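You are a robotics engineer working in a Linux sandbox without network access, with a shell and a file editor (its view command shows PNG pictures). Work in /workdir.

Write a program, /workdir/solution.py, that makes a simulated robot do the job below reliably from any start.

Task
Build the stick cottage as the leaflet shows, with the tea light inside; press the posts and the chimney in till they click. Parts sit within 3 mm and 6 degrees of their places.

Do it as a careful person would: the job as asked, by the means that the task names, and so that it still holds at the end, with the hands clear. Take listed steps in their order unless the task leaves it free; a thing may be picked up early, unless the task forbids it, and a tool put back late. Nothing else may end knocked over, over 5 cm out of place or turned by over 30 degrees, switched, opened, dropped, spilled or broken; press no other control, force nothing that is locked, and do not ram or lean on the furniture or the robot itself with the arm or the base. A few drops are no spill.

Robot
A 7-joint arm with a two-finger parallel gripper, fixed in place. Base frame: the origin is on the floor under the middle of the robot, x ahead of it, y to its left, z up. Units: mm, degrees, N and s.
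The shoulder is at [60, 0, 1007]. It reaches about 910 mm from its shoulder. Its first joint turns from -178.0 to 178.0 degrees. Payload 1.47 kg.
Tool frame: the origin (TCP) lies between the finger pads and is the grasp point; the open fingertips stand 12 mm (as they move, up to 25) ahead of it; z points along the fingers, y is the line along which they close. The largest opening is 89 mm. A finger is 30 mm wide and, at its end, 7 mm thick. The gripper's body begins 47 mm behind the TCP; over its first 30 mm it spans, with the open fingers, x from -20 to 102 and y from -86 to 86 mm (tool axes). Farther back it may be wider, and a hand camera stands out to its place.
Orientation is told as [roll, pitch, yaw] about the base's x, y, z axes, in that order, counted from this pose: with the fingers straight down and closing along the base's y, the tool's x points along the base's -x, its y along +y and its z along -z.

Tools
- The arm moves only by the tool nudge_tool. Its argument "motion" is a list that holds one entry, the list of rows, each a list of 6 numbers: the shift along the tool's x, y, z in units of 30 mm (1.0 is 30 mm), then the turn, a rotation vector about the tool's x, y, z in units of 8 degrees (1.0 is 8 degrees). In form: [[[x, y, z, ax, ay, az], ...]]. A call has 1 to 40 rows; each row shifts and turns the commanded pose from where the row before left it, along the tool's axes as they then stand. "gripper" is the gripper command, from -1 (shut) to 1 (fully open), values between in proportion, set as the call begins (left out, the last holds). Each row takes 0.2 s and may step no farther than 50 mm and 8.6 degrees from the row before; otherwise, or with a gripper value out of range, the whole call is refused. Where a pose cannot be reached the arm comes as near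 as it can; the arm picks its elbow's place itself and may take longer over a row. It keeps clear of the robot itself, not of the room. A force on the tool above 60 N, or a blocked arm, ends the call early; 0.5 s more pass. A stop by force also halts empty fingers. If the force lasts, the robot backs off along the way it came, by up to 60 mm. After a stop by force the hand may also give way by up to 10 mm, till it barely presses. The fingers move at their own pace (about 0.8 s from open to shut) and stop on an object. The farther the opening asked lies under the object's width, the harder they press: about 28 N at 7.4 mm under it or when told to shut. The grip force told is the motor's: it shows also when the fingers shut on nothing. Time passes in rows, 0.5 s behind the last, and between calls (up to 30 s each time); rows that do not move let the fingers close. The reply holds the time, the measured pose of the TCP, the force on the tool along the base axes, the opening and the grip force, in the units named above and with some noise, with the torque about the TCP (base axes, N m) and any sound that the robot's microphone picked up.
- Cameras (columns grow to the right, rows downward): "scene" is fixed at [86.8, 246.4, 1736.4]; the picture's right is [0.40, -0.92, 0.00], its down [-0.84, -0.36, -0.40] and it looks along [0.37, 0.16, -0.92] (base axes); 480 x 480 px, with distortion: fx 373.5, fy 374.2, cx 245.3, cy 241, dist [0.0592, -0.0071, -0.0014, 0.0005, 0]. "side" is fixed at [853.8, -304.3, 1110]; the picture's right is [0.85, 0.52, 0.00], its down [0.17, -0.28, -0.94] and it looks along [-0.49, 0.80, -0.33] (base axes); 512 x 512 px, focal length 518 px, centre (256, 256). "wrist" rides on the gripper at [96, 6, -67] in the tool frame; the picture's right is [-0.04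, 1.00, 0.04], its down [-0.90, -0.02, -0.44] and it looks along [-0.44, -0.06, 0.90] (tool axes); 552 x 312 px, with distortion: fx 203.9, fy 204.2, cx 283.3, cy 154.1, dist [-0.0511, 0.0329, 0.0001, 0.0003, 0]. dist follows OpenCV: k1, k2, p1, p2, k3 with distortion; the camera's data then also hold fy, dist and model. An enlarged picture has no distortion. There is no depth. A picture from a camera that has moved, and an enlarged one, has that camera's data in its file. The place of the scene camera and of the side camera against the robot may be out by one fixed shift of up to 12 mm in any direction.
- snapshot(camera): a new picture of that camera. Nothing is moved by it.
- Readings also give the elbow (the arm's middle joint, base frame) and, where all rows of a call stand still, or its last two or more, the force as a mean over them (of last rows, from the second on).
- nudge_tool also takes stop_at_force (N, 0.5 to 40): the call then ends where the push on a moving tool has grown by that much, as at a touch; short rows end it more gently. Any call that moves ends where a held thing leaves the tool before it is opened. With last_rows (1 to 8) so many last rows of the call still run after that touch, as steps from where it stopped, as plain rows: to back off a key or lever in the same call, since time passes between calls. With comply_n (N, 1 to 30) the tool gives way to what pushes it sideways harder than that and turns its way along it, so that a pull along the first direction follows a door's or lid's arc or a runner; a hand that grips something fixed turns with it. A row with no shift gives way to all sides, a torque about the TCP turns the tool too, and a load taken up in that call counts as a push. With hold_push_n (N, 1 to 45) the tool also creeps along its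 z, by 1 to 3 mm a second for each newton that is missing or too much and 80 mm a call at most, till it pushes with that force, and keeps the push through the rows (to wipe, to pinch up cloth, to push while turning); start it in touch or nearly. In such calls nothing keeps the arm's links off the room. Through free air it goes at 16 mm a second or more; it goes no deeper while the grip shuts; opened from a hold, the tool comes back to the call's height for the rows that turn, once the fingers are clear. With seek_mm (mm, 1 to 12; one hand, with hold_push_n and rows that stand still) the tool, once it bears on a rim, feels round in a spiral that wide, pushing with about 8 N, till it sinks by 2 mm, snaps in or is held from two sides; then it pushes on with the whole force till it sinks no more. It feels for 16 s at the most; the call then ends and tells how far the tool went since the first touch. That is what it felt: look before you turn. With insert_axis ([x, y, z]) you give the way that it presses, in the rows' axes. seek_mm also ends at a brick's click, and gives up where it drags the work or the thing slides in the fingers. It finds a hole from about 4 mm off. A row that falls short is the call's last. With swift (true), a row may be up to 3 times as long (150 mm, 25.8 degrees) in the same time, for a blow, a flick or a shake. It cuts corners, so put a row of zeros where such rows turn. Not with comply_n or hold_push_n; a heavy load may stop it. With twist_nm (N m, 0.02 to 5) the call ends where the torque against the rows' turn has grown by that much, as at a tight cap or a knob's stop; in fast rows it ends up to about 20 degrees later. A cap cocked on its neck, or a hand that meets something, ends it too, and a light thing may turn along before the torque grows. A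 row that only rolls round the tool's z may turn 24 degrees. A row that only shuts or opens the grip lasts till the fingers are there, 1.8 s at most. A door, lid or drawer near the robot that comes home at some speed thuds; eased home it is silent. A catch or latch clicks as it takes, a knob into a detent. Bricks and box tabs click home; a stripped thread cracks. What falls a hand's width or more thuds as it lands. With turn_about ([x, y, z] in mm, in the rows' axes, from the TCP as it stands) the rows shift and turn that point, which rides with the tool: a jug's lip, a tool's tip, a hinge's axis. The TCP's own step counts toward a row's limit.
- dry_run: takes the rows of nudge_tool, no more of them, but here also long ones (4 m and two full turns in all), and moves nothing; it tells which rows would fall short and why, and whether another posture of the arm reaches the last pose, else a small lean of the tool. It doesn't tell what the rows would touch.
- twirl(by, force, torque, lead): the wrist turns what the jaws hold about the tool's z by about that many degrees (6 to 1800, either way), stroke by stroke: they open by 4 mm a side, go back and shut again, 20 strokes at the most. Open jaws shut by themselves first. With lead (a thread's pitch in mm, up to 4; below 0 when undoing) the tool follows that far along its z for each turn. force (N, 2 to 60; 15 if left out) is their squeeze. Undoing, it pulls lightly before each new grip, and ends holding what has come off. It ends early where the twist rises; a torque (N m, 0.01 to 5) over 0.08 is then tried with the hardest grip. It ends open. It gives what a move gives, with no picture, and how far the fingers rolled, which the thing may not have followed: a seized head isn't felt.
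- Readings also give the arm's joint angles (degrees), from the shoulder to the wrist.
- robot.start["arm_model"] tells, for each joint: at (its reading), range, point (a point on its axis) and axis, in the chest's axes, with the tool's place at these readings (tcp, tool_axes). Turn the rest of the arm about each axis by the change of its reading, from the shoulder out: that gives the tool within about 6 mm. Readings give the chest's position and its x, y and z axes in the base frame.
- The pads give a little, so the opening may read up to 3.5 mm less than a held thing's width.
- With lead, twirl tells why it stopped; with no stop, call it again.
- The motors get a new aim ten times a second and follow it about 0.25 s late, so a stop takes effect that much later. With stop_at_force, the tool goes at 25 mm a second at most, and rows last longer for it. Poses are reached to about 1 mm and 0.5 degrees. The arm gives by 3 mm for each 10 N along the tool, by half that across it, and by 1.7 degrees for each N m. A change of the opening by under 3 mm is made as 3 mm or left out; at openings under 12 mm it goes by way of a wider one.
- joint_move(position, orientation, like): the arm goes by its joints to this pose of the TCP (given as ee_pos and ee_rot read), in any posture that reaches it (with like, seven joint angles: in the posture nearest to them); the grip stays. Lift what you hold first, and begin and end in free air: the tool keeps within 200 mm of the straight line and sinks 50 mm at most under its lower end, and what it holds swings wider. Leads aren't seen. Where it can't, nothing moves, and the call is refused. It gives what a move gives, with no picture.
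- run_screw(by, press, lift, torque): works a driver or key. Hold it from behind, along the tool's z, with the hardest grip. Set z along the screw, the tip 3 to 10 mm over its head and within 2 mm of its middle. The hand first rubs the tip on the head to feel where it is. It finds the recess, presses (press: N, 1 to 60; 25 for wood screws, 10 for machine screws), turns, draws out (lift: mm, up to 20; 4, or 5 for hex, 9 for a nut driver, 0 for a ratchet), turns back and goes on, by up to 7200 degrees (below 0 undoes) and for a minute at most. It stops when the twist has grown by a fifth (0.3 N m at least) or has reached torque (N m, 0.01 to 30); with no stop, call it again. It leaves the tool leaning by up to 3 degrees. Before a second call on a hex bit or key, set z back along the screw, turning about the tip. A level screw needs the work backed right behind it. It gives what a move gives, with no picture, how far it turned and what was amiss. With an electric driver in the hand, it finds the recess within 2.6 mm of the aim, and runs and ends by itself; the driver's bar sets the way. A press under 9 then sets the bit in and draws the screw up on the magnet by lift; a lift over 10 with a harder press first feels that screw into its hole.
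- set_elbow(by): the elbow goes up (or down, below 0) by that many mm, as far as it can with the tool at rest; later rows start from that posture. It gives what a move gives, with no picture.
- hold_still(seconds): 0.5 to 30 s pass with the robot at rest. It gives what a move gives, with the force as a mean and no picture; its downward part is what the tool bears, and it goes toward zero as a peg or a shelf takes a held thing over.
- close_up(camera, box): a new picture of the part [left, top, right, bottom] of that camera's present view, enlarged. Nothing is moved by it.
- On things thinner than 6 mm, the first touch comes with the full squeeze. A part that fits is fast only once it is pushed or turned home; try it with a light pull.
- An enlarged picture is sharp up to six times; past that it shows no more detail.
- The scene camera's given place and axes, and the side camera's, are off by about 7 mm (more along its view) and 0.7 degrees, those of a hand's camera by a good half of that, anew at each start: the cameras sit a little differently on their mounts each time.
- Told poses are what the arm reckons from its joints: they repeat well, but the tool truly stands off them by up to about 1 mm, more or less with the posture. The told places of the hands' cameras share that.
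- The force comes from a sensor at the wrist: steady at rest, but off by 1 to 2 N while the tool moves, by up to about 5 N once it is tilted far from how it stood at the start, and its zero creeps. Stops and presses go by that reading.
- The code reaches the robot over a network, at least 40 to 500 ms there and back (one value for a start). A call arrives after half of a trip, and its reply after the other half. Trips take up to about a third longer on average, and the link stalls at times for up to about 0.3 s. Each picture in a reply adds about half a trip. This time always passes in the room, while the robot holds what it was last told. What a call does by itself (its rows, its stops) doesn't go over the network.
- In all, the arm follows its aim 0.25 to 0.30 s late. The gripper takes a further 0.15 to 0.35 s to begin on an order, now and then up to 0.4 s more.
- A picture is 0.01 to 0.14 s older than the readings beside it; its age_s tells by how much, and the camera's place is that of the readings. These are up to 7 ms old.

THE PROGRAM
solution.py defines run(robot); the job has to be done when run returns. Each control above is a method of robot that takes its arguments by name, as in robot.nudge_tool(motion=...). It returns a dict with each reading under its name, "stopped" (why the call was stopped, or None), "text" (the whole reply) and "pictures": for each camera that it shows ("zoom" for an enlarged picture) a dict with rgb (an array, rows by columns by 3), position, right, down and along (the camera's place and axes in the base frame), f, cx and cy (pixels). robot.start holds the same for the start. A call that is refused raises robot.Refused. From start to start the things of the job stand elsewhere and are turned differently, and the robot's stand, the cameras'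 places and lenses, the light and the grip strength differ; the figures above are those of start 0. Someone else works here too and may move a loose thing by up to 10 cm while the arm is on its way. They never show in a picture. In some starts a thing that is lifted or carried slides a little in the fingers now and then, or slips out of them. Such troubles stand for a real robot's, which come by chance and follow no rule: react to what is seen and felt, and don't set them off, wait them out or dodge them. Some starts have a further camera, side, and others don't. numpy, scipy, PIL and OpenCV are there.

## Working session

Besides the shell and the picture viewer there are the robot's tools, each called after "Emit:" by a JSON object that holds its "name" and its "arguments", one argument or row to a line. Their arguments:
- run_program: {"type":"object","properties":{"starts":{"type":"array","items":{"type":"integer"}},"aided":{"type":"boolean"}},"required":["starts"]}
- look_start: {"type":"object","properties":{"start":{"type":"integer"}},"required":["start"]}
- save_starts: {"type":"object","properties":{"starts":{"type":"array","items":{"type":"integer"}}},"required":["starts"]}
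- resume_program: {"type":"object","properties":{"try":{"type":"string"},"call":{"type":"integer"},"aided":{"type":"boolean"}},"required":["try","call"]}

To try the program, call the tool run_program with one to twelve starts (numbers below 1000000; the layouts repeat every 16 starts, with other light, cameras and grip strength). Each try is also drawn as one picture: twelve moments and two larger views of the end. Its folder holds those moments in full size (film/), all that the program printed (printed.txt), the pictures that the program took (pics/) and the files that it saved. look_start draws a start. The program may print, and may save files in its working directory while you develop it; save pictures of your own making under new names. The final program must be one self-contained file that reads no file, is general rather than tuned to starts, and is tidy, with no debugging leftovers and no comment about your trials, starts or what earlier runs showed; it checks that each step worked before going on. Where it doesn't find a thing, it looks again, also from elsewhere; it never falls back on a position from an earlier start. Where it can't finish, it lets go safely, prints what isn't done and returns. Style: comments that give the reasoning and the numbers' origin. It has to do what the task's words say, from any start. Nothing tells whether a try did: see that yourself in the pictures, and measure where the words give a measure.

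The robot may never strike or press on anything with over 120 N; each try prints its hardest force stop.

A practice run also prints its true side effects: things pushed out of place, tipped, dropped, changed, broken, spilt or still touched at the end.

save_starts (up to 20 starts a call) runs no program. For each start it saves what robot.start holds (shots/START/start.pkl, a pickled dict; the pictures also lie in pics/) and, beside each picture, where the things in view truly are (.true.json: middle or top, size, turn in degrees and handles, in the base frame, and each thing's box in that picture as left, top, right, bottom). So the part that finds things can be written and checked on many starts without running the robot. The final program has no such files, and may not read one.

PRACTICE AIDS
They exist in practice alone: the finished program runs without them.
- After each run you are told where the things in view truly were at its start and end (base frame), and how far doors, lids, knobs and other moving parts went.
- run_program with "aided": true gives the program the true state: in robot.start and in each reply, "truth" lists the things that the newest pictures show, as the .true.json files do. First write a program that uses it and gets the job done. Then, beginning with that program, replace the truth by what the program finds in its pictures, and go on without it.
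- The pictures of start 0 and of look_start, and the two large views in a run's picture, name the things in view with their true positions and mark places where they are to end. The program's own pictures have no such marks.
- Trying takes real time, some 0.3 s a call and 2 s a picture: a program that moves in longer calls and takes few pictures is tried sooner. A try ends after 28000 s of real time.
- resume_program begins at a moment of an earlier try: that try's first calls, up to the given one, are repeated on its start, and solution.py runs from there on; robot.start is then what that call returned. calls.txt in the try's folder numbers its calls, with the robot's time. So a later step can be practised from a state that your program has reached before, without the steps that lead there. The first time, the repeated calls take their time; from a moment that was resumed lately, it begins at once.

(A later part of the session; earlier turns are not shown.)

```bash
cd /workdir && ls src dev && wc -l src/*.py && cat src/70_finding.py
```

```text
dev:
base0.py
cal.py
cal0.pkl
cases.py
design.py
det.py
dims.py
dims2.py
drop.py
e1.py
e2.py
e3.py
e4.py
e5.py
ed.py
hostt.py
hues.py
inhand.py
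lg.py
lib.py
mc.py
near.py
ovh.py
plans.py
recase.py
rect.py
refind.py
show.py
slide.py
slips.py
sm.py
tex.py
tex2.py
way.py

src:
10_geometry.py
15_debug.py
20_models.py
25_kinds.py
30_vision.py
40_arm.py
50_scene.py
60_setup.py
70_finding.py
75_planning.py
80_builder.py
90_run.py
   155 src/10_geometry.py
    34 src/15_debug.py
   132 src/20_models.py
    68 src/25_kinds.py
   258 src/30_vision.py
   246 src/40_arm.py
   257 src/50_scene.py
   124 src/60_setup.py
   175 src/70_finding.py
   263 src/75_planning.py
   311 src/80_builder.py
    48 src/90_run.py
  2071 total
# ----------------------------------------------------------------------------
# Finding loose parts, however they lie, in views from several sides.
# ----------------------------------------------------------------------------


def paint_cue(view, part, scene):
    """Two layers: where the part's paint shows and no known thing accounts for it, and where the view counts:
    not on the fingers, and not far off."""
    rgb, colour, level = view.rgb(), part.kind.colour, scene.levels[0]
    like = likeness(rgb, colour)
    pixels = np.dstack(np.meshgrid(*[(np.arange(64) + 0.5) / 64 * n for n in view.size])).reshape(-1, 2)
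    ground = view.on_level(pixels, level)
    counts = ramp(norm(ground - view.eye, axis=1), 650, 450)
    if colour in ("wood", "white"):
        # The table has these colours too, but over wide and even areas; the floor and the leaflet are left out.
        value, grain = np.maximum.reduce(cv2.split(rgb)), 1.2 * (view.eye[2] - level) / view.f
        window = np.ones((int(6 / grain) * 2 + 1,) * 2, np.uint8)
        contrast = 1 - cv2.erode(value, window) / (cv2.dilate(value, window) + 1)
        like *= ramp(contrast, 0.18, 0.35) if colour == "wood" else ramp(contrast, 0.05, 0.12)
        counts *= scene.in_work_area(ground, 5)
    for paint in ("pink", "red") if colour in ("pink", "red") else [colour]:   # in some light these two look alike
        like[view.silhouette(scene.things(part), paint)] *= 0.35
    free = ~view.silhouette(view.hand)
    free[[0, -1]] = free[:, [0, -1]] = False
    free = free * cv2.resize(np.float32(255 * counts).reshape(64, 64), tuple(view.size))
    return cv2.merge([np.uint8(like * free), np.uint8(free)])


def coverage(views, cues, points, normals=None):
    """For each row of points, the share that shows in the paint; with normals, of those that face the camera.
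    Fewer than two views don't count in full."""
    sums, middles = np.zeros((len(points), 2)), points.mean(1)
    levels = None if normals is None else np.sum(points * normals, axis=2)
    for view, cue in zip(views, cues):
        rows = view.holds(view.project(middles), -0.25 * view.f)
        if rows.any():
            pixels = cv2.perspectiveTransform(np.float32(points[rows]), view.matrix)
            if normals is not None:
                pixels[normals[rows] @ view.eye < levels[rows] + 50] = -1   # nor at a grazing angle
            sums[rows] += cv2.reduce(sample(cue, pixels), 1, cv2.REDUCE_AVG, dtype=cv2.CV_32F)[:, 0] / 255
    return sums[:, 0] / np.maximum(sums[:, 1] + 0.3, 2.3)


@lru_cache(maxsize=None)
def painted_points(shape, colour, count=60):
    """Points spread evenly over those faces of the shape that have the paint, drawn in a little."""
    points = Shape([(colour, c) for c, paint in zip(shape.solids, shape.colours) if paint == colour]).skin
    points = points[shape.depth(points) > -0.1]
    chosen, distance = [], norm(points - points.mean(0), axis=1)
    for _ in range(count):
        chosen.append(points[distance.argmax()])
        distance = np.minimum(distance, norm(points - chosen[-1], axis=1))
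    return chosen + (points.mean(0) - chosen) * min(0.1, 4 / shape.radius)


def likely_poses(part, views, scene, centre, reach):
    """Poses within reach of the centre at which all views show the part's paint, each with that share.
    For every way of lying, random ones are tried, and the best are shaken, less and less, into place."""
    kind, random = part.kind, np.random.default_rng(0)
    cues = [paint_cue(view, part, scene) for view in views]
    model = painted_points(part.shape, kind.colour) - part.shape.middle
    hull = part.shape.hull - part.shape.middle

    x, y = (a.ravel() for a in np.meshgrid(*[np.arange(-reach, reach, 6.0)] * 2))
    ground = (centre + np.c_[x, y, 0 * x])[np.hypot(x, y) < reach]
    ground = ground[scene.in_work_area(ground)]
    ground[:, 2] = scene.floor(ground)
    seeds = np.vstack([ground + h * UP for h in np.arange(3, 20 + 1.2 * part.shape.radius, 9)])
    odds = coverage(views, cues, seeds[:, None])
    if not np.any(odds > 0.2):
        return []

    def merit(R, at):
        lowest = at[:, 2] + (R[:, 2] @ hull.T).min(1)
        sunk, afloat = scene.levels[0] - 1 - lowest, lowest - scene.floor(at) - 3
        # Of the roof, the gables and the ridge hide the far slope; other parts have their paint all round.
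        normals = unit(np.sign(model) * EX + 1.4 * UP) @ R.transpose(0, 2, 1) if kind is ROOF else None
        return (coverage(views, cues, at[:, None] + model @ R.transpose(0, 2, 1), normals) * scene.in_work_area(at, 15)
                - 0.03 * np.maximum(sunk, 0) - 0.003 * np.clip(afloat, 0, 25))

    def best_apart(R, at, score, count, apart):
        """The best tries that differ in place or in how the part's bulk lies."""
        bulk = (R @ np.cov(model.T) @ R.transpose(0, 2, 1)).reshape(-1, 9) / model.std()
        marks, left, chosen = np.c_[at, bulk / 2, R[:, :, 2] * 10], score.copy(), []
        for _ in range(count):
            chosen.append(left.argmax())
            left[norm(marks - marks[chosen[-1]], axis=1) < apart] = -9
        return R[chosen], at[chosen], score[chosen]

    found, count = [], 2500
    ways = [(rest, False) for rest in (UPRIGHT, *kind.rests, None)] + [(UPRIGHT, True), (None, True)]
    for rest, aloft in ways:   # None: leaning any way; aloft: on top of other things
        if rest is None:
            R = Rotation.from_quat(random.normal(size=(count, 4))).as_matrix()
        else:
            R = Rotation.from_rotvec(np.outer(random.uniform(0, 2 * np.pi, count), UP)).as_matrix() @ rest[:3, :3]
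        at = seeds[random.choice(len(seeds), count, p=odds ** 6 / np.sum(odds ** 6))]
        at = at - np.einsum("nij,nj->ni", R, model[random.integers(len(model), size=count)])
        if not aloft:
            at[:, 2] = scene.floor(at) - (R[:, 2] @ hull.T).min(1)
        R, at, score = best_apart(R, at, merit(R, at), 12, 10)
        for size in np.geomspace(max(5, part.shape.radius / 7), 0.8, 15):
            jolts = random.normal(size=(12, 24, 6)) * size * random.random((12, 24, 1))
            jolts[:, 0] = 0
            jolts[..., 2:5] *= aloft or rest is None
            turns = Rotation.from_rotvec(jolts[..., 3:].reshape(-1, 3) * 1.5 / part.shape.radius).as_matrix()
            R, at = turns @ R.repeat(24, axis=0), (at[:, None] + jolts[..., :3]).reshape(-1, 3)
            score = merit(R, at)
            best = np.arange(12) * 24 + score.reshape(-1, 24).argmax(1)
            R, at, score = R[best], at[best], score[best]
        for axes, middle, painted in zip(*best_apart(R, at, score, 3, 14)):
            T = pose(middle, axes) @ pose(-part.shape.middle)
            if not any(np.allclose(T, other) for other, _ in found):
                found.append((T, painted))
    enough = max(0.15, 0.7 * max(painted for _, painted in found))
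    return [(T, painted) for T, painted in found if painted > enough]


def unrest(part, T):
    """By how many degrees the part leans out of the nearest way in which it can lie on a level top."""
    return min(angle(T[2, :3], (rest @ spin)[2, :3]) for rest in [UPRIGHT, *part.kind.rests] for spin in part.kind.spins)


def mottling(part, T, views):
    """The light and dark blotches in a panel's paint, on a millimetre grid for each face; zero where unseen."""
    x, z = np.meshgrid(np.arange(-55, 56.0), np.linspace(0, 79.2, 80))
    smooth = np.abs(np.abs(x) - 36) > 5   # beside the battens and their shadows
    faces, middle, scale = np.zeros((2, *x.shape)), apply(T, part.shape.middle), part.shape.high[2] / 79.2
    for view in views:
        facing = unit(view.eye - middle) @ T[:3, 1]
        pixels = view.project(apply(T, np.dstack([x, 0 * x + 1.2 * np.sign(facing), z]) * scale))
        rgb = view.rgb(pixels)
        bare = smooth * cv2.erode(np.float32(view.holds(pixels) & (likeness(rgb, part.kind.colour) > 0.9)), np.ones((7, 7)))
        shade = np.log(rgb.max(2) + 1)
        # Against the mean along each stick, so that the seams between the sticks cancel out.
        mean = cv2.blur(shade * bare, (25, 1)) / (cv2.blur(bare, (25, 1)) + 1e-6)
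        faces[int(facing > 0)] += bare * np.clip(shade - mean, -0.06, 0.06) * facing ** 2 / max(view.grain(middle), 0.4)
    return faces


def spot(part, views, scene, centre, reach, hunches=()):
    """The part's likeliest pose in these views, by paint and then by outline, and how well it shows (0 to 1)."""
    about_middle = shift(0, 0, painted_points(part.shape, part.kind.colour)[:, 2].mean())

    def tried(T, painted):
        middle = apply(T, part.shape.middle)
        near = sorted((v for v in views if v.holds(v.project(middle), -20)), key=lambda v: v.grain(middle))[:7]
        reaches = (9, 6, 4, 2, 1) if part.shape.radius > 60 else (4, 3, 2, 1)
        T, share = fit(part.shape, T, near, scene.things(part), (4, 4, 4, 8, 8, 15), reaches)
        note('   cand', part.name, apply(inv(scene.kit), middle).round(), round(angle(T[:3, 2], UP)), painted, share)  #DBG
        corners = apply(T, part.shape.hull)
        sunk = np.max(np.minimum(scene.floor(corners, spread=-3.0), scene.levels[1]) - corners[:, 2])
        return T, painted, np.sqrt(painted * share) - 0.05 * ramp(unrest(part, T), 10, 40) - 0.2 * ramp(sunk, 2.5, 6)

    found = []
    for T, painted in [(T, 0.7) for T in hunches] + likely_poses(part, views, scene, centre, reach):
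        found.append(tried(T, painted))
        if found[-1][2] > 0.68:   # wrong poses stay under 0.6
            break
    if not found:
        return None, 0.0
    # A poor fit may be off by a stick's width. And the paint hardly tells how a post is turned about its length,
    # or which end of a part is which.
    jumps = [pose(way * part.shape.radius / 6) for way in (EX, -EX, EY, -EY, UP, -UP)] if found[-1][2] <= 0.68 else []
    for changes in (jumps, jumps, [turn(0, 0, 30), turn(0, 0, 60)] if part.kind is POST else [], [UPRIGHT, ON_HEAD]):
        T, painted, _ = max(found, key=lambda f: f[2])
        found += [tried(T @ about_middle @ Q @ inv(about_middle), painted) for Q in changes]
    T, _, quality = max(found, key=lambda f: f[2] + 0.03 * f[0][2, 2])   # in doubt, the right way up
    if part.kind.colour in ("pink", "teal"):   # alike either way up; one that toppled has its foot toward where it fell
        fell = np.zeros(3) if part.last_seen is None else (apply(T, part.shape.middle) - part.last_seen[:3, 3]) * (1, 1, 0)
        if T[:3, 2] @ (UP + 0.3 * unit(fell)) < 0:
            T = T @ about_middle @ ON_HEAD @ inv(about_middle)
    return scene.grounded(part, T), quality
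```

```bash
cd /workdir && cat src/80_builder.py
```

```text
# ----------------------------------------------------------------------------
# Building: find a part, take it, set it in, see that it sits.
# ----------------------------------------------------------------------------

SURE = 0.58   # how well a part has to show to count as found
HOVER = 55    # from this far back the fingertips clear a post's pin, and the camera sees a whole panel


class Builder:
    def __init__(self, arm, scene):
        self.arm, self.scene, self.pilot = arm, scene, Pilot(arm, scene)
        self.shunned = []     # tool poses that led nowhere in the present step
        self.grasped = None   # how the held part lay in the tool frame when the fingers closed

    # Seeing ------------------------------------------------------------------

    def on_kit(self, x, y):
        return apply(self.scene.kit, np.array([x, y, 30]) * self.scene.scale)

    def survey(self):
        """Find all parts before touching any, so that the hand knows what to keep clear of."""
        scene = self.scene
        views = [view for at in ((-300, -10), (0, -70), (320, -20)) for view in self.pilot.look_round(self.on_kit(*at), 330)]
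        for part in scene.parts:
            part.pose, quality = spot(part, views, scene, scene.kit[:3, 3], 620, scene.free_holders(part))
            note('spotted', part.name, float(quality))  #DBG
            if quality < SURE:
                part.lose()
        for part in scene.parts:
            if part.pose is None:
                self.search(part)

    def search(self, part, hunches=()):
        """Look for a part from all sides: first where it was last seen, then all over the kit."""
        places = [self.on_kit(x, y) for x in (-380, -190, 0, 190, 380) for y in (-110, 70)]
        if part.last_seen is not None:
            last = np.r_[apply(part.last_seen, part.shape.middle)[:2], places[0][2]]
            places = [last] + sorted(places, key=lambda place: norm(place - last))
        views = []
        for place in places:
            views = views[-32:] + self.pilot.look_round(place, max(280, 180 + 2 * part.shape.radius))
            T, quality = spot(part, views, self.scene, place, 260, hunches)
            note('searched', part.name, float(quality), T is not None and apply(T, part.shape.middle))  #DBG
            if quality >= SURE:
                part.pose = T
                return
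        raise Hopeless(f"the {part.name} is nowhere to be seen")

    def confirm(self, part, views, slack=(2, 2, 0.7, 1, 1, 4)):
        """Add a picture from where the hand is and refine the part's pose by all of them."""
        others = self.scene.things(part)
        views.append(self.arm.look(part.corners))
        T, share = fit(part.shape, part.pose, views, others, slack)
        note('confirm', offset(part.pose, T), share)  #DBG
        if any(belied(view, part.shape, T, others) for view in views):
            part.lose()
            raise Mishap(f"the {part.name} isn't where it was")
        part.pose = self.scene.grounded(part, T)

    def check_hold(self):
        """See how the part lies in the fingers now: it may have tipped, slid or turned between the pads."""
        arm, part = self.arm, self.arm.held
        others, expected = self.scene.things(part), arm.tool @ self.grasped
        view = arm.look(apply(expected, part.shape.hull), 14)
        keep('hold', name=part.name, H=self.grasped, poses=[p.pose for p in self.scene.parts], index=self.scene.parts.index(part))  #DBG
        in_hand = see_hold(view, part, arm.tool, self.grasped, others)
        note('SLID' if gap(self.grasped, in_hand)[0] > 2 else 'hold', offset(self.grasped, in_hand))  #DBG
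        if belied(view, part.shape, arm.tool @ in_hand, others):
            raise Mishap(f"the {part.name} doesn't show in the fingers")
        arm.in_hand = in_hand

    def check_host(self, host):
        """See the baseboard or roof from the posture in which the part will go in. That takes out the arm's own
        error there, and whatever the kit has crept under the presses."""
        arm = self.arm
        others = self.scene.things(host, arm.held) + [(arm.held.shape, arm.tool @ arm.in_hand)]
        T, share = fit(host.shape, host.pose, [arm.look(host.corners)], others, (1.5, 1.5, 0.05, 0.02, 0.02, 0.15), (3, 2, 1, 0.6))
        note('host', offset(host.pose, T), share)  #DBG
        if share > 0.4:
            host.pose = T

    # Handling ----------------------------------------------------------------

    def approach(self, goal, start, opening=None):
        """Go to the start of a straight way to the goal; a goal that the arm can't get to is not planned again."""
        try:
            self.pilot.go(start, opening, onward=line_to(start, goal))
        except NoWay:
            self.shunned.append(goal)
            raise

    def take(self, part, plan):
        arm, views = self.arm, []
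        pick = part.pose @ plan.taking
        self.approach(pick, backed_off(pick, HOVER), plan.approach)
        self.confirm(part, views)
        pick = part.pose @ plan.taking
        # Better that the fingertips brush the floor than that they pass over a thin part; the arm gives.
        pick = raised(pick, -np.clip(2 - self.scene.floor_room(pick, plan.width), 0, 1.5))
        arm.move(backed_off(pick, 40), rest=0)
        if arm.move(pick, step=5, touch=5) and gap(arm.tool, pick)[0] > 4:
            self.shunned.append(pick)
            part.lose()
            raise Mishap(f"the hand met something on its way to the {part.name}")
        self.confirm(part, views)   # someone may have moved it meanwhile
        # Closing centres the part and turns it to the pads; in their plane it stays as it was seen.
        miss = offset(np.eye(4), inv(part.pose @ plan.taking) @ arm.tool) * (1, 0, 1, 0, 1, 0)
        with suppress(Mishap):   # whatever goes wrong here shows in the opening
            arm.set_opening(0)
        # A part taken askew may turn all the way only once it is off the ground.
        if not max(1, plan.width - 4.5) < arm.opening < plan.width + 4 + 0.3 * gap(plan.taking, plan.hold)[1]:
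            self.shunned.append(pick)
            part.lose()
            arm.set_opening(plan.approach)
            raise Mishap(f"the fingers didn't close on the {part.name}")
        self.grasped = inv(plan.hold @ nudged(np.eye(4), miss))
        arm.held, arm.in_hand, part.fallen = part, self.grasped, False
        if arm.move(raised(arm.aim, max(30, part.kind.entry + 4)), step=5, touch=15):
            self.shunned.append(pick)
            self.let_go(plan.approach)
            raise Mishap(f"the {part.name} doesn't come free")
        arm.clicked = False

    def lower(self, tool, entry):
        """Go down to this pose, easing over chamfers and through tight grooves. Gives how far short the tool ends."""
        arm, foot = self.arm, self.arm.in_hand[:3, 3]

        def short():
            return apply(arm.tool, foot) - apply(tool, foot)

        for _ in range(12):
            inside = short()[2] < entry - 10   # grooves rub with up to 4 N
            if not arm.move(shift(*short()[:2], -2) @ tool, step=4 if inside else 2.5, touch=7 if inside else 3):
                break
            if short()[2] < 2.5 or arm.push(6, arm.tool[2, 3] - 3) or short()[2] < 2.5:
                break
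        note('lowered', short())  #DBG
        return short()[2]

    def put(self, plan, host, seat, press=False):
        """Set the held part into a seat on the host, and let go."""
        arm, part = self.arm, self.arm.held
        entry = part.kind.entry * self.scene.scale

        def tool(height):
            return raised(host.pose @ seat @ plan.spin @ inv(arm.in_hand), height)

        self.approach(tool(plan.short), tool(entry + 22))
        # If it doesn't go in where it is seen to belong, try round about: most of all along the pads.
        for along, across in ((0, 0), (0, 0), (1.6, 0), (-1.6, 0), (0, 1.5), (0, -1.5), (3.5, 0), (-3.5, 0)):
            self.check_hold()
            arm.move(tool(entry + 8), step=8)
            self.check_host(host)
            aside = pose(unit(np.cross(arm.tool[:3, 1], UP)) * along + arm.tool[:3, 1] * across)
            arm.poise(aside @ tool(entry + 3))
            short = self.lower(tool(plan.short), entry - plan.short)
            if short < (entry - plan.short - 3 if press else 3.5):
                if press and not plan.short:   # any farther, and the part is only sliding in the fingers
                    arm.push(30, arm.tool[2, 3] - max(2.5, short))
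                return self.let_go(plan.release, host.pose @ seat @ plan.spin)
            # A part that jams well inside rights itself once it is let go; pulling at it would lift the baseboard.
            if short + plan.short < entry - 20 or arm.move(raised(arm.aim, entry + 22 - short - plan.short), step=5, touch=5):
                return self.let_go(plan.release)
        self.shunned.append(tool(plan.short))
        raise Mishap(f"the {part.name} doesn't go in")

    def let_go(self, opening, expected=None):
        """Open the fingers, draw back and see how the part has settled."""
        arm, part, views = self.arm, self.arm.held, []
        part.pose = arm.tool @ arm.in_hand if expected is None else expected
        arm.held = arm.in_hand = None
        arm.set_opening(opening)
        views.append(arm.look(part.corners))
        arm.move(backed_off(arm.aim, HOVER), step=12)
        self.confirm(part, views, (1, 1, 3, 2, 2, 3))

    def press_home(self, part):
        """Press a part that stands proud in its seat from above, with the fingertips."""
        arm, scene = self.arm, self.scene
        height, opening = part.kind.crown
        top, points = apply(part.pose, (0, 0, height * scene.scale)), scene.obstacles(part)
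        options = []
        for side in range(0, 360, 90) if part.kind.folds > 2 else (90, 270):   # across a thin part, not along it
            T = pose(top + fingertip(opening) * UP, hand_facing(heading(part.pose[:3, 0]) + side))
            if room(points, T, opening) > 2 and (q := arm.posture(arm.eased(T, None))) is not None:
                options.append((strain(q) + np.abs(q - arm.joints).max() / 60, side, T))
        if not options:
            return False
        T = min(options)[2]
        self.approach(T, raised(T, 25))
        arm.set_opening(opening)
        arm.poise(raised(T, 12))
        if arm.move(raised(T, -part.kind.entry), step=2.5, touch=3 if part.kind.clicks else 8) and part.kind.clicks:
            arm.clicked = arm.push(50, arm.tool[2, 3] - 6) or arm.clicked   # no push fit takes over 42 N
        part.pose = raised(part.pose, arm.tool[2, 3] - T[2, 3])
        arm.move(raised(arm.aim, HOVER), step=12)
        self.confirm(part, [], (1, 1, 3, 2, 2, 3))
        return True

    def drag(self, part, planner):
        """Draw a part that lies too hemmed in to be taken into the open, under the fingertips."""
        arm = self.arm
        if (found := planner.drag()) is None:
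            raise Hopeless(f"there is no way to get at the {part.name} as it lies")
        T, by = found
        note('DRAG', part.name, by, float(slant(T)))  #DBG
        self.shunned.append(T)
        self.approach(T, raised(T, 30), 0)
        part.lose()
        if arm.move(raised(T, -15), step=3, touch=4):
            arm.move(pose(by) @ arm.tool, step=4, touch=12, loaded=True, hold_push_n=5)
        arm.move(raised(arm.tool, HOVER), step=12)

    def bring(self, part, host, seat):
        """Move the part to its seat, or, where no single hold will do, to where it can be taken anew."""
        scene, goal = self.scene, host.pose @ seat
        planner = Planner(self.arm, scene, part, self.shunned)
        may_drop = part.kind.entry - 6   # it is guided once it is 6 mm in
        keep('plan', index=scene.parts.index(part), poses=[p.pose for p in scene.parts], seated=[p.seated for p in scene.parts], goal=goal, base=scene.base.pose, n=getattr(self.arm.robot, 'n', 0), shunned=self.shunned)  #DBG
        plan, direct = planner.plan(part.pose, goal, may_drop), True
        cost = plan.cost if plan else np.inf
        if cost > EASY and (detour := planner.detour(part.pose, goal, may_drop, cost)) is not None:
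            host, seat, plan, direct = scene.holders, inv(scene.holders.pose) @ detour[0], detour[1], False
        if plan is None:
            return self.drag(part, planner)
        note('PLAN', part.name, direct, plan.cost, 'slant', float(slant(part.pose @ plan.taking)), float(slant(host.pose @ seat @ plan.spin @ plan.hold)), 'askew', gap(plan.taking, plan.hold)[1], 'short', plan.short, 'w', plan.width)  #DBG
        for T in (part.pose @ plan.taking, host.pose @ seat @ plan.spin @ plan.hold):
            if not self.arm.can_assume(T):
                self.shunned.append(T)
                raise NoWay("the arm would meet the robot's body")
        self.take(part, plan)
        return self.put(plan, host, seat, press=direct and part.kind.clicks)

    def recover(self):
        """After a mishap: get the fingers empty without dropping anything, and the hand clear."""
        arm, part = self.arm, self.arm.held
        if part is not None:
            arm.follow([arm.aim], rest=3)   # on nothing, the fingers will have shut by now
            if arm.opening > 1:
                return self.lay_down()
            part.pose, part.fallen = arm.tool @ arm.in_hand, True
            arm.held = arm.in_hand = None
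            part.lose()
        if self.scene.floor_room(arm.tool, arm.opening) < 130:
            arm.move(backed_off(arm.aim, HOVER), step=12)

    def lay_down(self):
        """Put the held part down gently: at a waystation if this hold allows one, else as it hangs, on a free spot."""
        arm, part = self.arm, self.arm.held
        planner = Planner(arm, self.scene, part)
        options = []
        for station, spin in itertools.product(planner.waystations(), part.kind.spins):
            T = station @ spin @ inv(arm.in_hand)
            if (slant(T) < 80 and (berth := planner.berth(T, arm.opening, 5))
                    and (q := planner.posture(T, inv(arm.in_hand), 20)) is not None):
                options.append((slant_cost(T) + berth[0] + strain(q), len(options), T, berth[1]))
        hanging = apply(arm.tool @ arm.in_hand, part.shape.hull)
        options = [option[2:] for option in sorted(options)[:4]]
        options += [(pose(at - (*hanging.mean(0)[:2], hanging[:, 2].min())) @ arm.tool, arm.opening + 12)
                    for at in planner.free_spots()]
        for T, opening in options:
            with suppress(NoWay):
                self.approach(T, raised(T, 40))
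                arm.poise(raised(T, 25))
                arm.move(raised(T, -15), step=3, touch=3)
                return self.let_go(opening)
        arm.move(raised(arm.aim, self.scene.levels[0] - hanging[:, 2].min()), step=5, touch=4)
        return self.let_go(arm.opening + 12)

    # Steps -------------------------------------------------------------------

    def proud(self, part, goal):
        """How far the part stands up out of its seat; infinite if it isn't in it. The task allows 3 mm and
        6 degrees, of which a little is left for the measurement."""
        miss = part.middle - apply(goal, part.shape.middle)
        turned = angle(part.pose[:3, 2], goal[:3, 2])
        if part.kind.folds != ROUND:
            turned = min(gap(part.pose, goal @ spin)[1] for spin in part.kind.spins)
        note('sits', miss, float(turned)) if norm(miss[:2]) < 20 else None  #DBG
        return miss[2] if norm(miss[:2]) < 2.7 and turned < 5 and miss[2] < part.kind.entry - 3 else np.inf

    def carry_out(self, step):
        arm, scene, self.shunned = self.arm, self.scene, []
        host = next(p for p in (scene.base, *scene.parts) if p.name == step.host)
        seat = pose(np.array(step.place) * scene.scale) @ turn(0, 0, step.yaw)
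        part = min((p for p in scene.parts if p.name == step.part and not p.seated),
                   key=lambda p: gap(p.pose, host.pose @ seat)[0])
        note('STEP', step.part); self.dev_part = part  #DBG
        arm.clicked = pressed = troubled = False
        for _ in range(16):
            try:
                if troubled:
                    self.recover()
                if part.pose is None:
                    self.search(part, [host.pose @ seat, part.last_seen])
                troubled = False
                # A part that happens to fall into its seat is taken out and set in like any other.
                proud = np.inf if part.fallen else self.proud(part, host.pose @ seat)
                if proud < 2 and (arm.clicked or not part.kind.clicks):
                    part.seated = True
                    return
                pressed = proud < np.inf and not pressed   # where pressing hasn't helped, it is taken out again
                if not (pressed and self.press_home(part)):
                    self.bring(part, host, seat)
            except Mishap as mishap:
                print(f"{step}: {mishap}; trying again")
                troubled = True
                note('MISHAP', mishap)  #DBG
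        raise Hopeless(f"the {part.name} won't go into its place")
```

```bash
cd /workdir && cat src/10_geometry.py src/15_debug.py src/20_models.py src/25_kinds.py
```

```text
import itertools
from contextlib import suppress
from dataclasses import dataclass
from functools import cached_property, lru_cache

import cv2
import numpy as np
from scipy.optimize import least_squares
from scipy.spatial import ConvexHull, cKDTree
from scipy.spatial.transform import Rotation

# ----------------------------------------------------------------------------
# Geometry. Poses are 4 x 4 matrices; lengths are in mm, angles in degrees.
# ----------------------------------------------------------------------------

EX, EY, UP = np.eye(3)
inv, norm = np.linalg.inv, np.linalg.norm


def unit(v):
    v = np.asarray(v, float)
    return v / np.maximum(norm(v, axis=-1, keepdims=True), 1e-12)


def pose(position=(0, 0, 0), axes=np.eye(3)):
    T = np.eye(4)
    T[:3, :3], T[:3, 3] = axes, position
    return T


def shift(x, y, z):
    return pose((x, y, z))


def turn(x, y, z):
    """The pure rotation with this rotation vector."""
    return pose(axes=cv2.Rodrigues(np.radians([float(x), y, z]))[0])


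def rotvec(T):
    return Rotation.from_matrix(T[:3, :3]).as_rotvec(degrees=True)


def apply(T, points):
    return np.asarray(points, float) @ T[:3, :3].T + T[:3, 3]


def nudged(T, step):
    """T shifted by step[:3] and turned about its origin by step[3:], both in the outer axes."""
    return pose(T[:3, 3] + step[:3], (turn(*step[3:]) @ T)[:3, :3])


def offset(A, B):
    """The step for which nudged(A, step) is B."""
    return np.r_[B[:3, 3] - A[:3, 3], rotvec(B[:3, :3] @ A[:3, :3].T)]


def gap(A, B):
    """Distance and angle between two poses."""
    step = offset(A, B)
    return norm(step[:3]), norm(step[3:])


def angle(a, b):
    return np.degrees(np.arccos(np.clip(unit(a) @ unit(b), -1, 1)))


def heading(v):
    return np.degrees(np.arctan2(v[1], v[0]))


def raised(T, height):
    return shift(0, 0, height) @ T


def between(points, low, high):
    """Those of the points that lie in the box with these corners."""
    return points[cv2.inRange(points[None], low, high)[0] > 0] if len(points) else points


def box(x, y, z):
    """A box's corners. Each argument is a (low, high) span or a half size."""
    return np.array(list(itertools.product(*[(-a, a) if np.isscalar(a) else a for a in (x, y, z)])), float)


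def lathe(*rings, sides=24):
    """Corners of a round body about z from (radius, height) pairs."""
    a = np.arange(sides) * 2 * np.pi / sides
    return np.vstack([np.c_[r * np.cos(a), r * np.sin(a), np.full(sides, float(z))] for r, z in rings])


def oblong(x, y, z):
    """A level rectangle, anticlockwise, from its half sizes and height."""
    return np.array([[-x, -y, z], [x, -y, z], [x, y, z], [-x, y, z]], float)


class Shape:
    """A rigid thing: convex solids (colour, corners) and the rims of its dark holes and grooves
    (colour around the hole, corners running anticlockwise as seen from outside)."""

    def __init__(self, solids, rims=(), scale=1.0):
        self.solids = [np.asarray(corners, float) * scale for _, corners in solids]
        self.colours = np.array([colour for colour, _ in solids])
        self.corners = np.vstack(self.solids)
        self.hull = self.corners[ConvexHull(self.corners).vertices]
        self.low, self.high = self.corners.min(0), self.corners.max(0)
        self.middle = (self.low + self.high) / 2
        self.radius = norm(self.corners - self.middle, axis=1).max()
        planes, edges, self.triangles = [], [], []
        for colour, corners in zip(self.colours, self.solids):
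            hull = ConvexHull(corners)
            faces, face = np.unique(hull.equations.round(4) + 0.0, axis=0, return_inverse=True)
            planes.append(faces)
            self.triangles.extend(corners[hull.simplices])
            for i, k in itertools.product(range(len(face)), range(3)):
                j = hull.neighbors[i, k]
                if i < j and face[i] != face[j]:
                    a, b = corners[np.delete(hull.simplices[i], k)]
                    edges.append((a, b, faces[face[i], :3], faces[face[j], :3], colour, False))
        for colour, rim in rims:
            rim = rim * scale
            normal = unit(np.cross(rim[1] - rim[0], rim[2] - rim[1]))
            for a, b in zip(rim, np.roll(rim, -1, 0)):
                edges.append((a, b, normal, unit(np.cross(normal, b - a)), colour, True))
        self.planes = np.vstack(planes)
        self.first_plane = np.cumsum([0] + [len(p) for p in planes[:-1]])
        self.edges = [np.array(column) for column in zip(*edges)]

    def depth(self, points):
        """How far the points lie outside (negative: inside); a lower bound near corners."""
        heights = points @ self.planes[:, :3].T + self.planes[:, 3]
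        return np.maximum.reduceat(heights, self.first_plane, axis=1).min(1)

    def cast(self, eye, rays):
        """Distance to the first hit of each ray (inf for none) and the colour there."""
        rate = rays @ self.planes[:, :3].T
        rate[np.abs(rate) < 1e-9] = 1e-9
        t = -(self.planes[:, :3] @ eye + self.planes[:, 3]) / rate
        enter = np.maximum.reduceat(np.where(rate < 0, t, 0), self.first_plane, axis=1)
        leave = np.minimum.reduceat(np.where(rate > 0, t, np.inf), self.first_plane, axis=1)
        enter[enter >= leave] = np.inf
        return enter.min(1), self.colours[enter.argmin(1)]

    @cached_property
    def skin(self):
        """Points some 4 mm apart all over the surface, for clearance checks."""
        points = [self.corners]
        for a, b, c in self.triangles:
            n = int(max(norm(b - a), norm(c - a), norm(c - b)) / 3) + 1
            i, j = np.triu_indices(n + 1)
            points.append(a + np.outer(i / n, b - a) + np.outer(1 - j / n, c - a))
        points = np.vstack(points)
        return np.vstack([points[np.unique(np.floor(points / 4), axis=0, return_index=True)[1]], self.hull])


import time, pickle, traceback
np.set_printoptions(suppress=True, linewidth=250, precision=2)
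_LOG = None
_N = [0, time.time()]
def note(*a):
    if _LOG is None:
        if globals().get('VERBOSE'): print(*a)
    else:
        _LOG.write(' '.join(('%.2f' % x) if isinstance(x, float) else str(x) for x in a) + '\n'); _LOG.flush()
_USUAL = {'stopped','text','time_s','ee_pos','ee_rot','wrist_force','ft_torque','width','gripper_force','joint angles','elbow',"joints allow a turn about the tool's z of",'chest position','chest axes','truth','pictures','mean force','arm_model'}
def note_reply(arm, r):
    note('      .%d t%.0f/%.0f' % (getattr(arm.robot,'n',0), r['time_s'], time.time() - _N[1]), r['ee_pos'], r['ee_rot'], 'F', arm.force.round(1), 'w', r['width'], 'q', [int(v) for v in r['joint angles']], (r['stopped'] or '')[:150], {k: v for k, v in r.items() if k not in _USUAL and not k.startswith('stopped')} or '')
def note_picture(arm, r):
    p = dict(r['pictures']['zoom'])
    if _LOG is not None:
        p['rgb'] = cv2.imencode('.jpg', np.ascontiguousarray(p['rgb']), [1, 97, cv2.IMWRITE_JPEG_SAMPLING_FACTOR, cv2.IMWRITE_JPEG_SAMPLING_FACTOR_444])[1]
        keep('pic', n=_N[0], pic=p, tool=arm.tool, w=arm.opening, C=arm.correction, B=arm.balance, truth=r.get('truth'))
        note('      pic', _N[0]); _N[0] += 1
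def keep(what, **k):
    if _LOG is not None:
        with open('log.pkl', 'ab') as f: pickle.dump(dict(k, what=what, at=_N[0]), f)
class Counted:
    def __init__(s, r):
        global _LOG
        _LOG = open('log.txt', 'w')
        s._r = r; s.n = 0; s.start = r.start; s.Refused = r.Refused
    def __getattr__(s, k):
        s.n += 1
        return getattr(s._r, k)


import builtins
def print(*a, **k):
    if _LOG is None or 'trying again' not in str(a[0]): builtins.print(*([str(a[0])[:90]] if _LOG else a), **k)
# ----------------------------------------------------------------------------
# The kit and the hand. Sizes were measured on enlarged pictures and hold for a
# baseboard of 190 x 220; the whole kit is scaled by the baseboard that is seen.
# ----------------------------------------------------------------------------

SOCKETS = [(-60, 88), (60, 88), (-60, -32), (60, -32)]
RECESS = (0, 28)
SLOTS = [(-52, -92), (52, -92)]


def baseboard_shape(scale):
    """Origin: the middle of the top; y runs from the garden path to the back."""
    rims = [oblong(5.3, 5.3, 0) + (*at, 0) for at in SOCKETS] + [oblong(30.6, 2.6, 0) + (*at, 0) for at in SLOTS]
    rims.append(lathe((19, 0)) + (*RECESS, 0))
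    return Shape([("wood", box(95, 110, (-16, -12))), ("green", box(95, 110, (-12, 0))),
                  ("wood", box(13, (-110, -37), (-1, 0.1)))], [("green", rim) for rim in rims], scale)


def holders_shape(scale):
    """The holders on the grey kit board (880 x 320 x 9). Origin: the middle of the board's top."""
    wood = [box(6, span, (0, 20)) + (x + end, y, 0) for x in (-350, -200) for y in (0, 110)
            for end in (-48, 48) for span in ((-9.6, -1.6), (1.6, 9.6))]
    wood += [box(12, 12, (0, 12)) + (x, -115, 0) for x in (-346, -284, -222, -160)]
    wood += [box(36, 9, (0, 10)) + (365, y, 0) for y in (-90, 10)]
    wood += [box(5, 30, (0, 6)) + (x, 20, 0) for x in (-100.5, 100.5)]
    wood += [box(30, 5, (0, 6)) + (0, y, 0) for y in (-95.5, 135.5)]
    wood.append(lathe((10, 0), (10, 12), sides=12) + (245, -105, 0))
    return Shape([("wood", corners) for corners in wood], scale=scale)


def post_shape(scale):
    """Origin: the shoulder above the tenon. A groove runs up each side and opens out at the top."""
    solids = [("wood", box(8, 8, (0, 78))),
              ("wood", np.vstack([oblong(3.8, 3.8, -11), box(5, 5, (-8.6, 0))])),
              ("wood", lathe((2.6, 78), (1.8, 89), (0.9, 93), sides=10))]
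    prong = np.vstack([box((1.5, 8), (1.5, 8), (78, 78)), box((3.8, 8), (3.8, 8), (84, 84))])
    groove = np.array([[8, -1.5, 4], [8, 1.5, 4], [8, 1.5, 78], [8, -1.5, 78]])
    quarters = [turn(0, 0, a) for a in (0, 90, 180, 270)]
    return Shape(solids + [("wood", apply(Q, prong)) for Q in quarters],
                 [("wood", apply(Q, groove)) for Q in quarters], scale)


def slab(profile, thickness):
    """An (x, z) profile given a thickness along y."""
    return np.array([(x, y, z) for x, z in profile for y in (-thickness / 2, thickness / 2)], float)


def arc(x, z, radius, start, points=7):
    return [(x + radius * np.cos(a), z + radius * np.sin(a)) for a in np.radians(np.linspace(0, 180, points) + start)]


def stick(row):
    """A round-ended craft stick, 113.2 x 13.2 x 2.4, lying along x in that row of a stack."""
    z = 13.2 * (row + 0.5)
    return slab(arc(50, z, 6.6, -90) + arc(-50, z, 6.6, 90), 2.4)


def panel_shape(colour, scale):
    """Origin: the middle of the lower edge. Six round-ended sticks and two battens; both faces are alike."""
    solids = [(colour, stick(row)) for row in range(6)]
    solids += [(colour, box((x - 3, x + 3), 2.6, (1, 78.2))) for x in (-36, 36)]
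    if colour == "yellow":
        solids.append(("brown", slab([(-15, 0), (15, 0)] + arc(0, 42, 15, 0), 6)))
    if colour == "teal":
        solids.append(("white", box(18.7, 2.2, (20.9, 58.3))))
    return Shape(solids, scale=scale)


def roof_shape(scale):
    """Origin: the middle of the underside; the ridge runs along y."""
    solids = [("wood", box(76, 70, (0, 3))), ("yellow", slab([(-75, 3), (75, 3), (0, 55.5)], 108)),
              ("brown", box(7, 56, (52, 71)))]
    slope = shift(76, 0, 3) @ turn(0, -55, 0) @ shift(1.1, 0, 0) @ turn(0, 0, 90)
    solids += [("red", apply(slope, stick(row)) * (side, 1, 1)) for row in range(7) for side in (-1, 1)]
    rims = [("wood", lathe((3, 3), sides=12) + (x, y, 0)) for x in (-60, 60) for y in (-60, 60)]
    return Shape(solids, rims + [("brown", lathe((3.3, 71), sides=12))], scale)


def chimney_shape(scale):
    """Origin: the shoulder above the peg."""
    return Shape([("orange", lathe((8, 0), (8, 22))), ("orange", lathe((9.5, 21), (9.5, 25))),
                  ("wood", lathe((1.5, -9), (3, -6), (3, 0), sides=12))], scale=scale)


def light_shape(scale):
    """Origin: the middle of the underside."""
    return Shape([("white", lathe((16.5, 0), (17.5, 1), (17.5, 19), (16.5, 20))),
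                  ("wood", lathe((2.5, 20), (4.5, 26), (3, 33), (0.7, 38), sides=12))], scale=scale)


def fence_shape(scale):
    """Origin: the middle of the lower edge. Four pickets on a bevelled foot, and a rail."""
    solids = [("white", np.vstack([oblong(29, 1, 0), box(30, 2, (2.5, 15))])), ("white", box(30, 2, (29.5, 33.5)))]
    solids += [("white", slab([(x - 5, 14), (x + 5, 14)] + arc(x, 42, 5, 0), 2.4)) for x in (-24, -8, 8, 24)]
    return Shape(solids, scale=scale)


def fingertip(opening):
    """How far the fingertips stand ahead of the TCP: they swing on links of 55 mm."""
    return np.sqrt(55 ** 2 - (opening / 2 - 9) ** 2) - 30


def finger_boxes(opening):
    """Pad, its backing, its joint and two steps of the outer link, for both fingers (tool frame)."""
    y, tip = opening / 2, fingertip(opening)
    one = [box(15.5, (y, y + 6.5), (tip - 40, tip)), box(8, (y + 6, y + 13.5), (tip - 45, tip - 8)),
           box(15, (y + 3, y + 17), (tip - 75, tip - 39)), box(9, (y + 13, y + 27), (tip - 75, tip - 44)),
           box(9, (y + 25, y + 51 - y / 5), (min(-75, tip - 105), tip - 54))]
    return one + [corners * (1, -1, 1) for corners in one]


# The rest of the hand: the housing (two steps), the block on its back, the camera, its stalk (two steps), the wrist.
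HAND_BODY = [box(28, 51, (-85, -47)), box(37, 51, (-150, -85)), box((-56, -30), 18, (-122, -77)),
             box((70, 112), 19, (-104, -61)), box((35, 62), 7, (-130, -100)), box((60, 85), 7, (-115, -85)),
             box(45, 52, (-290, -150))]


@lru_cache(maxsize=32)
def finger_shape(opening):
    return Shape([("black", corners) for corners in finger_boxes(opening)])


@lru_cache(maxsize=32)
def hand_boxes(opening):
    """Middles and half sizes of the hand's boxes, and points along their edges (tool frame)."""
    boxes = np.array(finger_boxes(opening) + HAND_BODY)
    middles, halves = boxes.mean(1), np.ptp(boxes, axis=1) / 2
    grid = np.array(list(itertools.product((-1, -0.5, 0, 0.5, 1), repeat=3)))
    edges = grid[np.sum(np.abs(grid) == 1, axis=1) >= 2]
    return middles, halves, (middles[:, None] + halves[:, None] * edges).reshape(-1, 3)


# ----------------------------------------------------------------------------
# How each kind of part can lie, be held and go in.
# ----------------------------------------------------------------------------


@dataclass
class Grip:
    """A way to hold a part. The hand may come from any side round the closing axis."""
    anchor: tuple     # the point that should lie between the pads
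    axis: np.ndarray  # the fingers close along this
    width: float
    bite: float       # how far the fingertips should pass the anchor
    least: float      # how far within a pad's edges the anchor has to lie at least
    cost: float = 0.0
    askew: int = 0    # a thin part turns to the pads as they close, from this many degrees off


@dataclass
class Kind:
    colour: str       # the paint by which it is spotted
    folds: int        # it looks the same at so many turns about its z
    rests: list       # how else than upright it can lie on a level top
    steady: list      # the ways in which it may be put down there; with none, it is leant on a post
    holders: list     # its poses in the kit board's holders
    grips: list
    entry: float      # how far it goes into its seat
    crown: tuple      # the height at which, and the opening with which, the fingertips can press on it
    clicks: bool = False
    wobble: int = 0   # by how many degrees it can tip between the shut pads

    @cached_property
    def spins(self):
        return [turn(0, 0, 360 * i / self.folds) for i in range(self.folds)]


ROUND = 24
UPRIGHT, ON_SIDE, ON_HEAD = np.eye(4), turn(90, 0, 0), turn(180, 0, 0)
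POST = Kind("wood", 4, rests=[ON_SIDE], steady=[ON_SIDE],
            holders=[shift(x, -115, 13) for x in (-160, -222, -284, -346)],
            grips=[*(Grip((0, 0, z), EY, 16, 14, 2, cost=(70 - z) / 5) for z in range(70, 0, -15)),
                   Grip((0, 0, -7), EY, 10, 3, 2, cost=20)],   # by the tenon
            entry=11, crown=(84, 6), clicks=True)
LIGHT = Kind("white", ROUND, rests=[ON_SIDE, turn(136, 0, 0)], steady=[UPRIGHT, ON_SIDE], holders=[],
             grips=[Grip((0, 0, 16), EY, 35, 6, 1), Grip((0, 0, 5), EY, 35, 6, 1, cost=10)],
             entry=8, crown=(20, 16))
ROOF = Kind("red", 2, rests=[turn(102, 0, 0), turn(0, 138, 0)], steady=[UPRIGHT, turn(102, 0, 0)], holders=[],
            grips=[Grip((0, 0, 64), EX, 14, 5, 1), Grip((0, 40, 64), EX, 14, 5, 1, cost=15),   # by the ridge
                   *(Grip((x, 63, 1.5), UP, 3, 5, 2, cost=25, askew=12) for x in (-35, 0, 35))],   # by the deck's rim
            entry=9, crown=(71, 0))
CHIMNEY = Kind("orange", ROUND, rests=[turn(85, 0, 0), ON_HEAD], steady=[turn(85, 0, 0)], holders=[],
               grips=[Grip((0, 0, 21), EY, 19, 12, 2), Grip((0, 0, 8), EY, 16, 5, 2, cost=15),   # by the cap, by the shaft
                      Grip((0, 0, 8), UP, 34, 6, 3, cost=30)],   # end to end
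               entry=9, crown=(25, 0), clicks=True, wobble=12)
FENCE = Kind("white", 2, rests=[ON_SIDE], steady=[ON_SIDE], holders=[shift(365, y, 0) for y in (-90, 10)],
             grips=[Grip((0, 0, 33), EY, 4, 8, 2, askew=12),
                    Grip((0, 0, 32), EX, 60, 8, 1, cost=30, askew=18), Grip((0, 0, 9), EX, 60, 8, 1, cost=35, askew=18),   # end to end
                    Grip((22, 0, 9), EY, 4, 8, 2, cost=20, askew=24)],
             entry=12, crown=(47, 12))


def panel_kind(colour):
    return Kind(colour, 2, rests=[ON_SIDE], steady=[], holders=[shift(x, y, 0) for x in (-200, -350) for y in (0, 110)],
                grips=[Grip((0, 0, 71), EY, 2.4, 10, 4, askew=24),   # over the window or door, where the faces are flat
                       *(Grip((36, 0, z), EY, 5.2, 8, 4, cost=15, askew=24) for z in (69, 10)),   # on a batten
                       *(Grip((x, 0, 39.6), UP, 79.2, 5, 1, cost=30 + x, askew=24) for x in (0, 20, 40))],   # edge to edge
                entry=84, crown=(79.2, 0))
```

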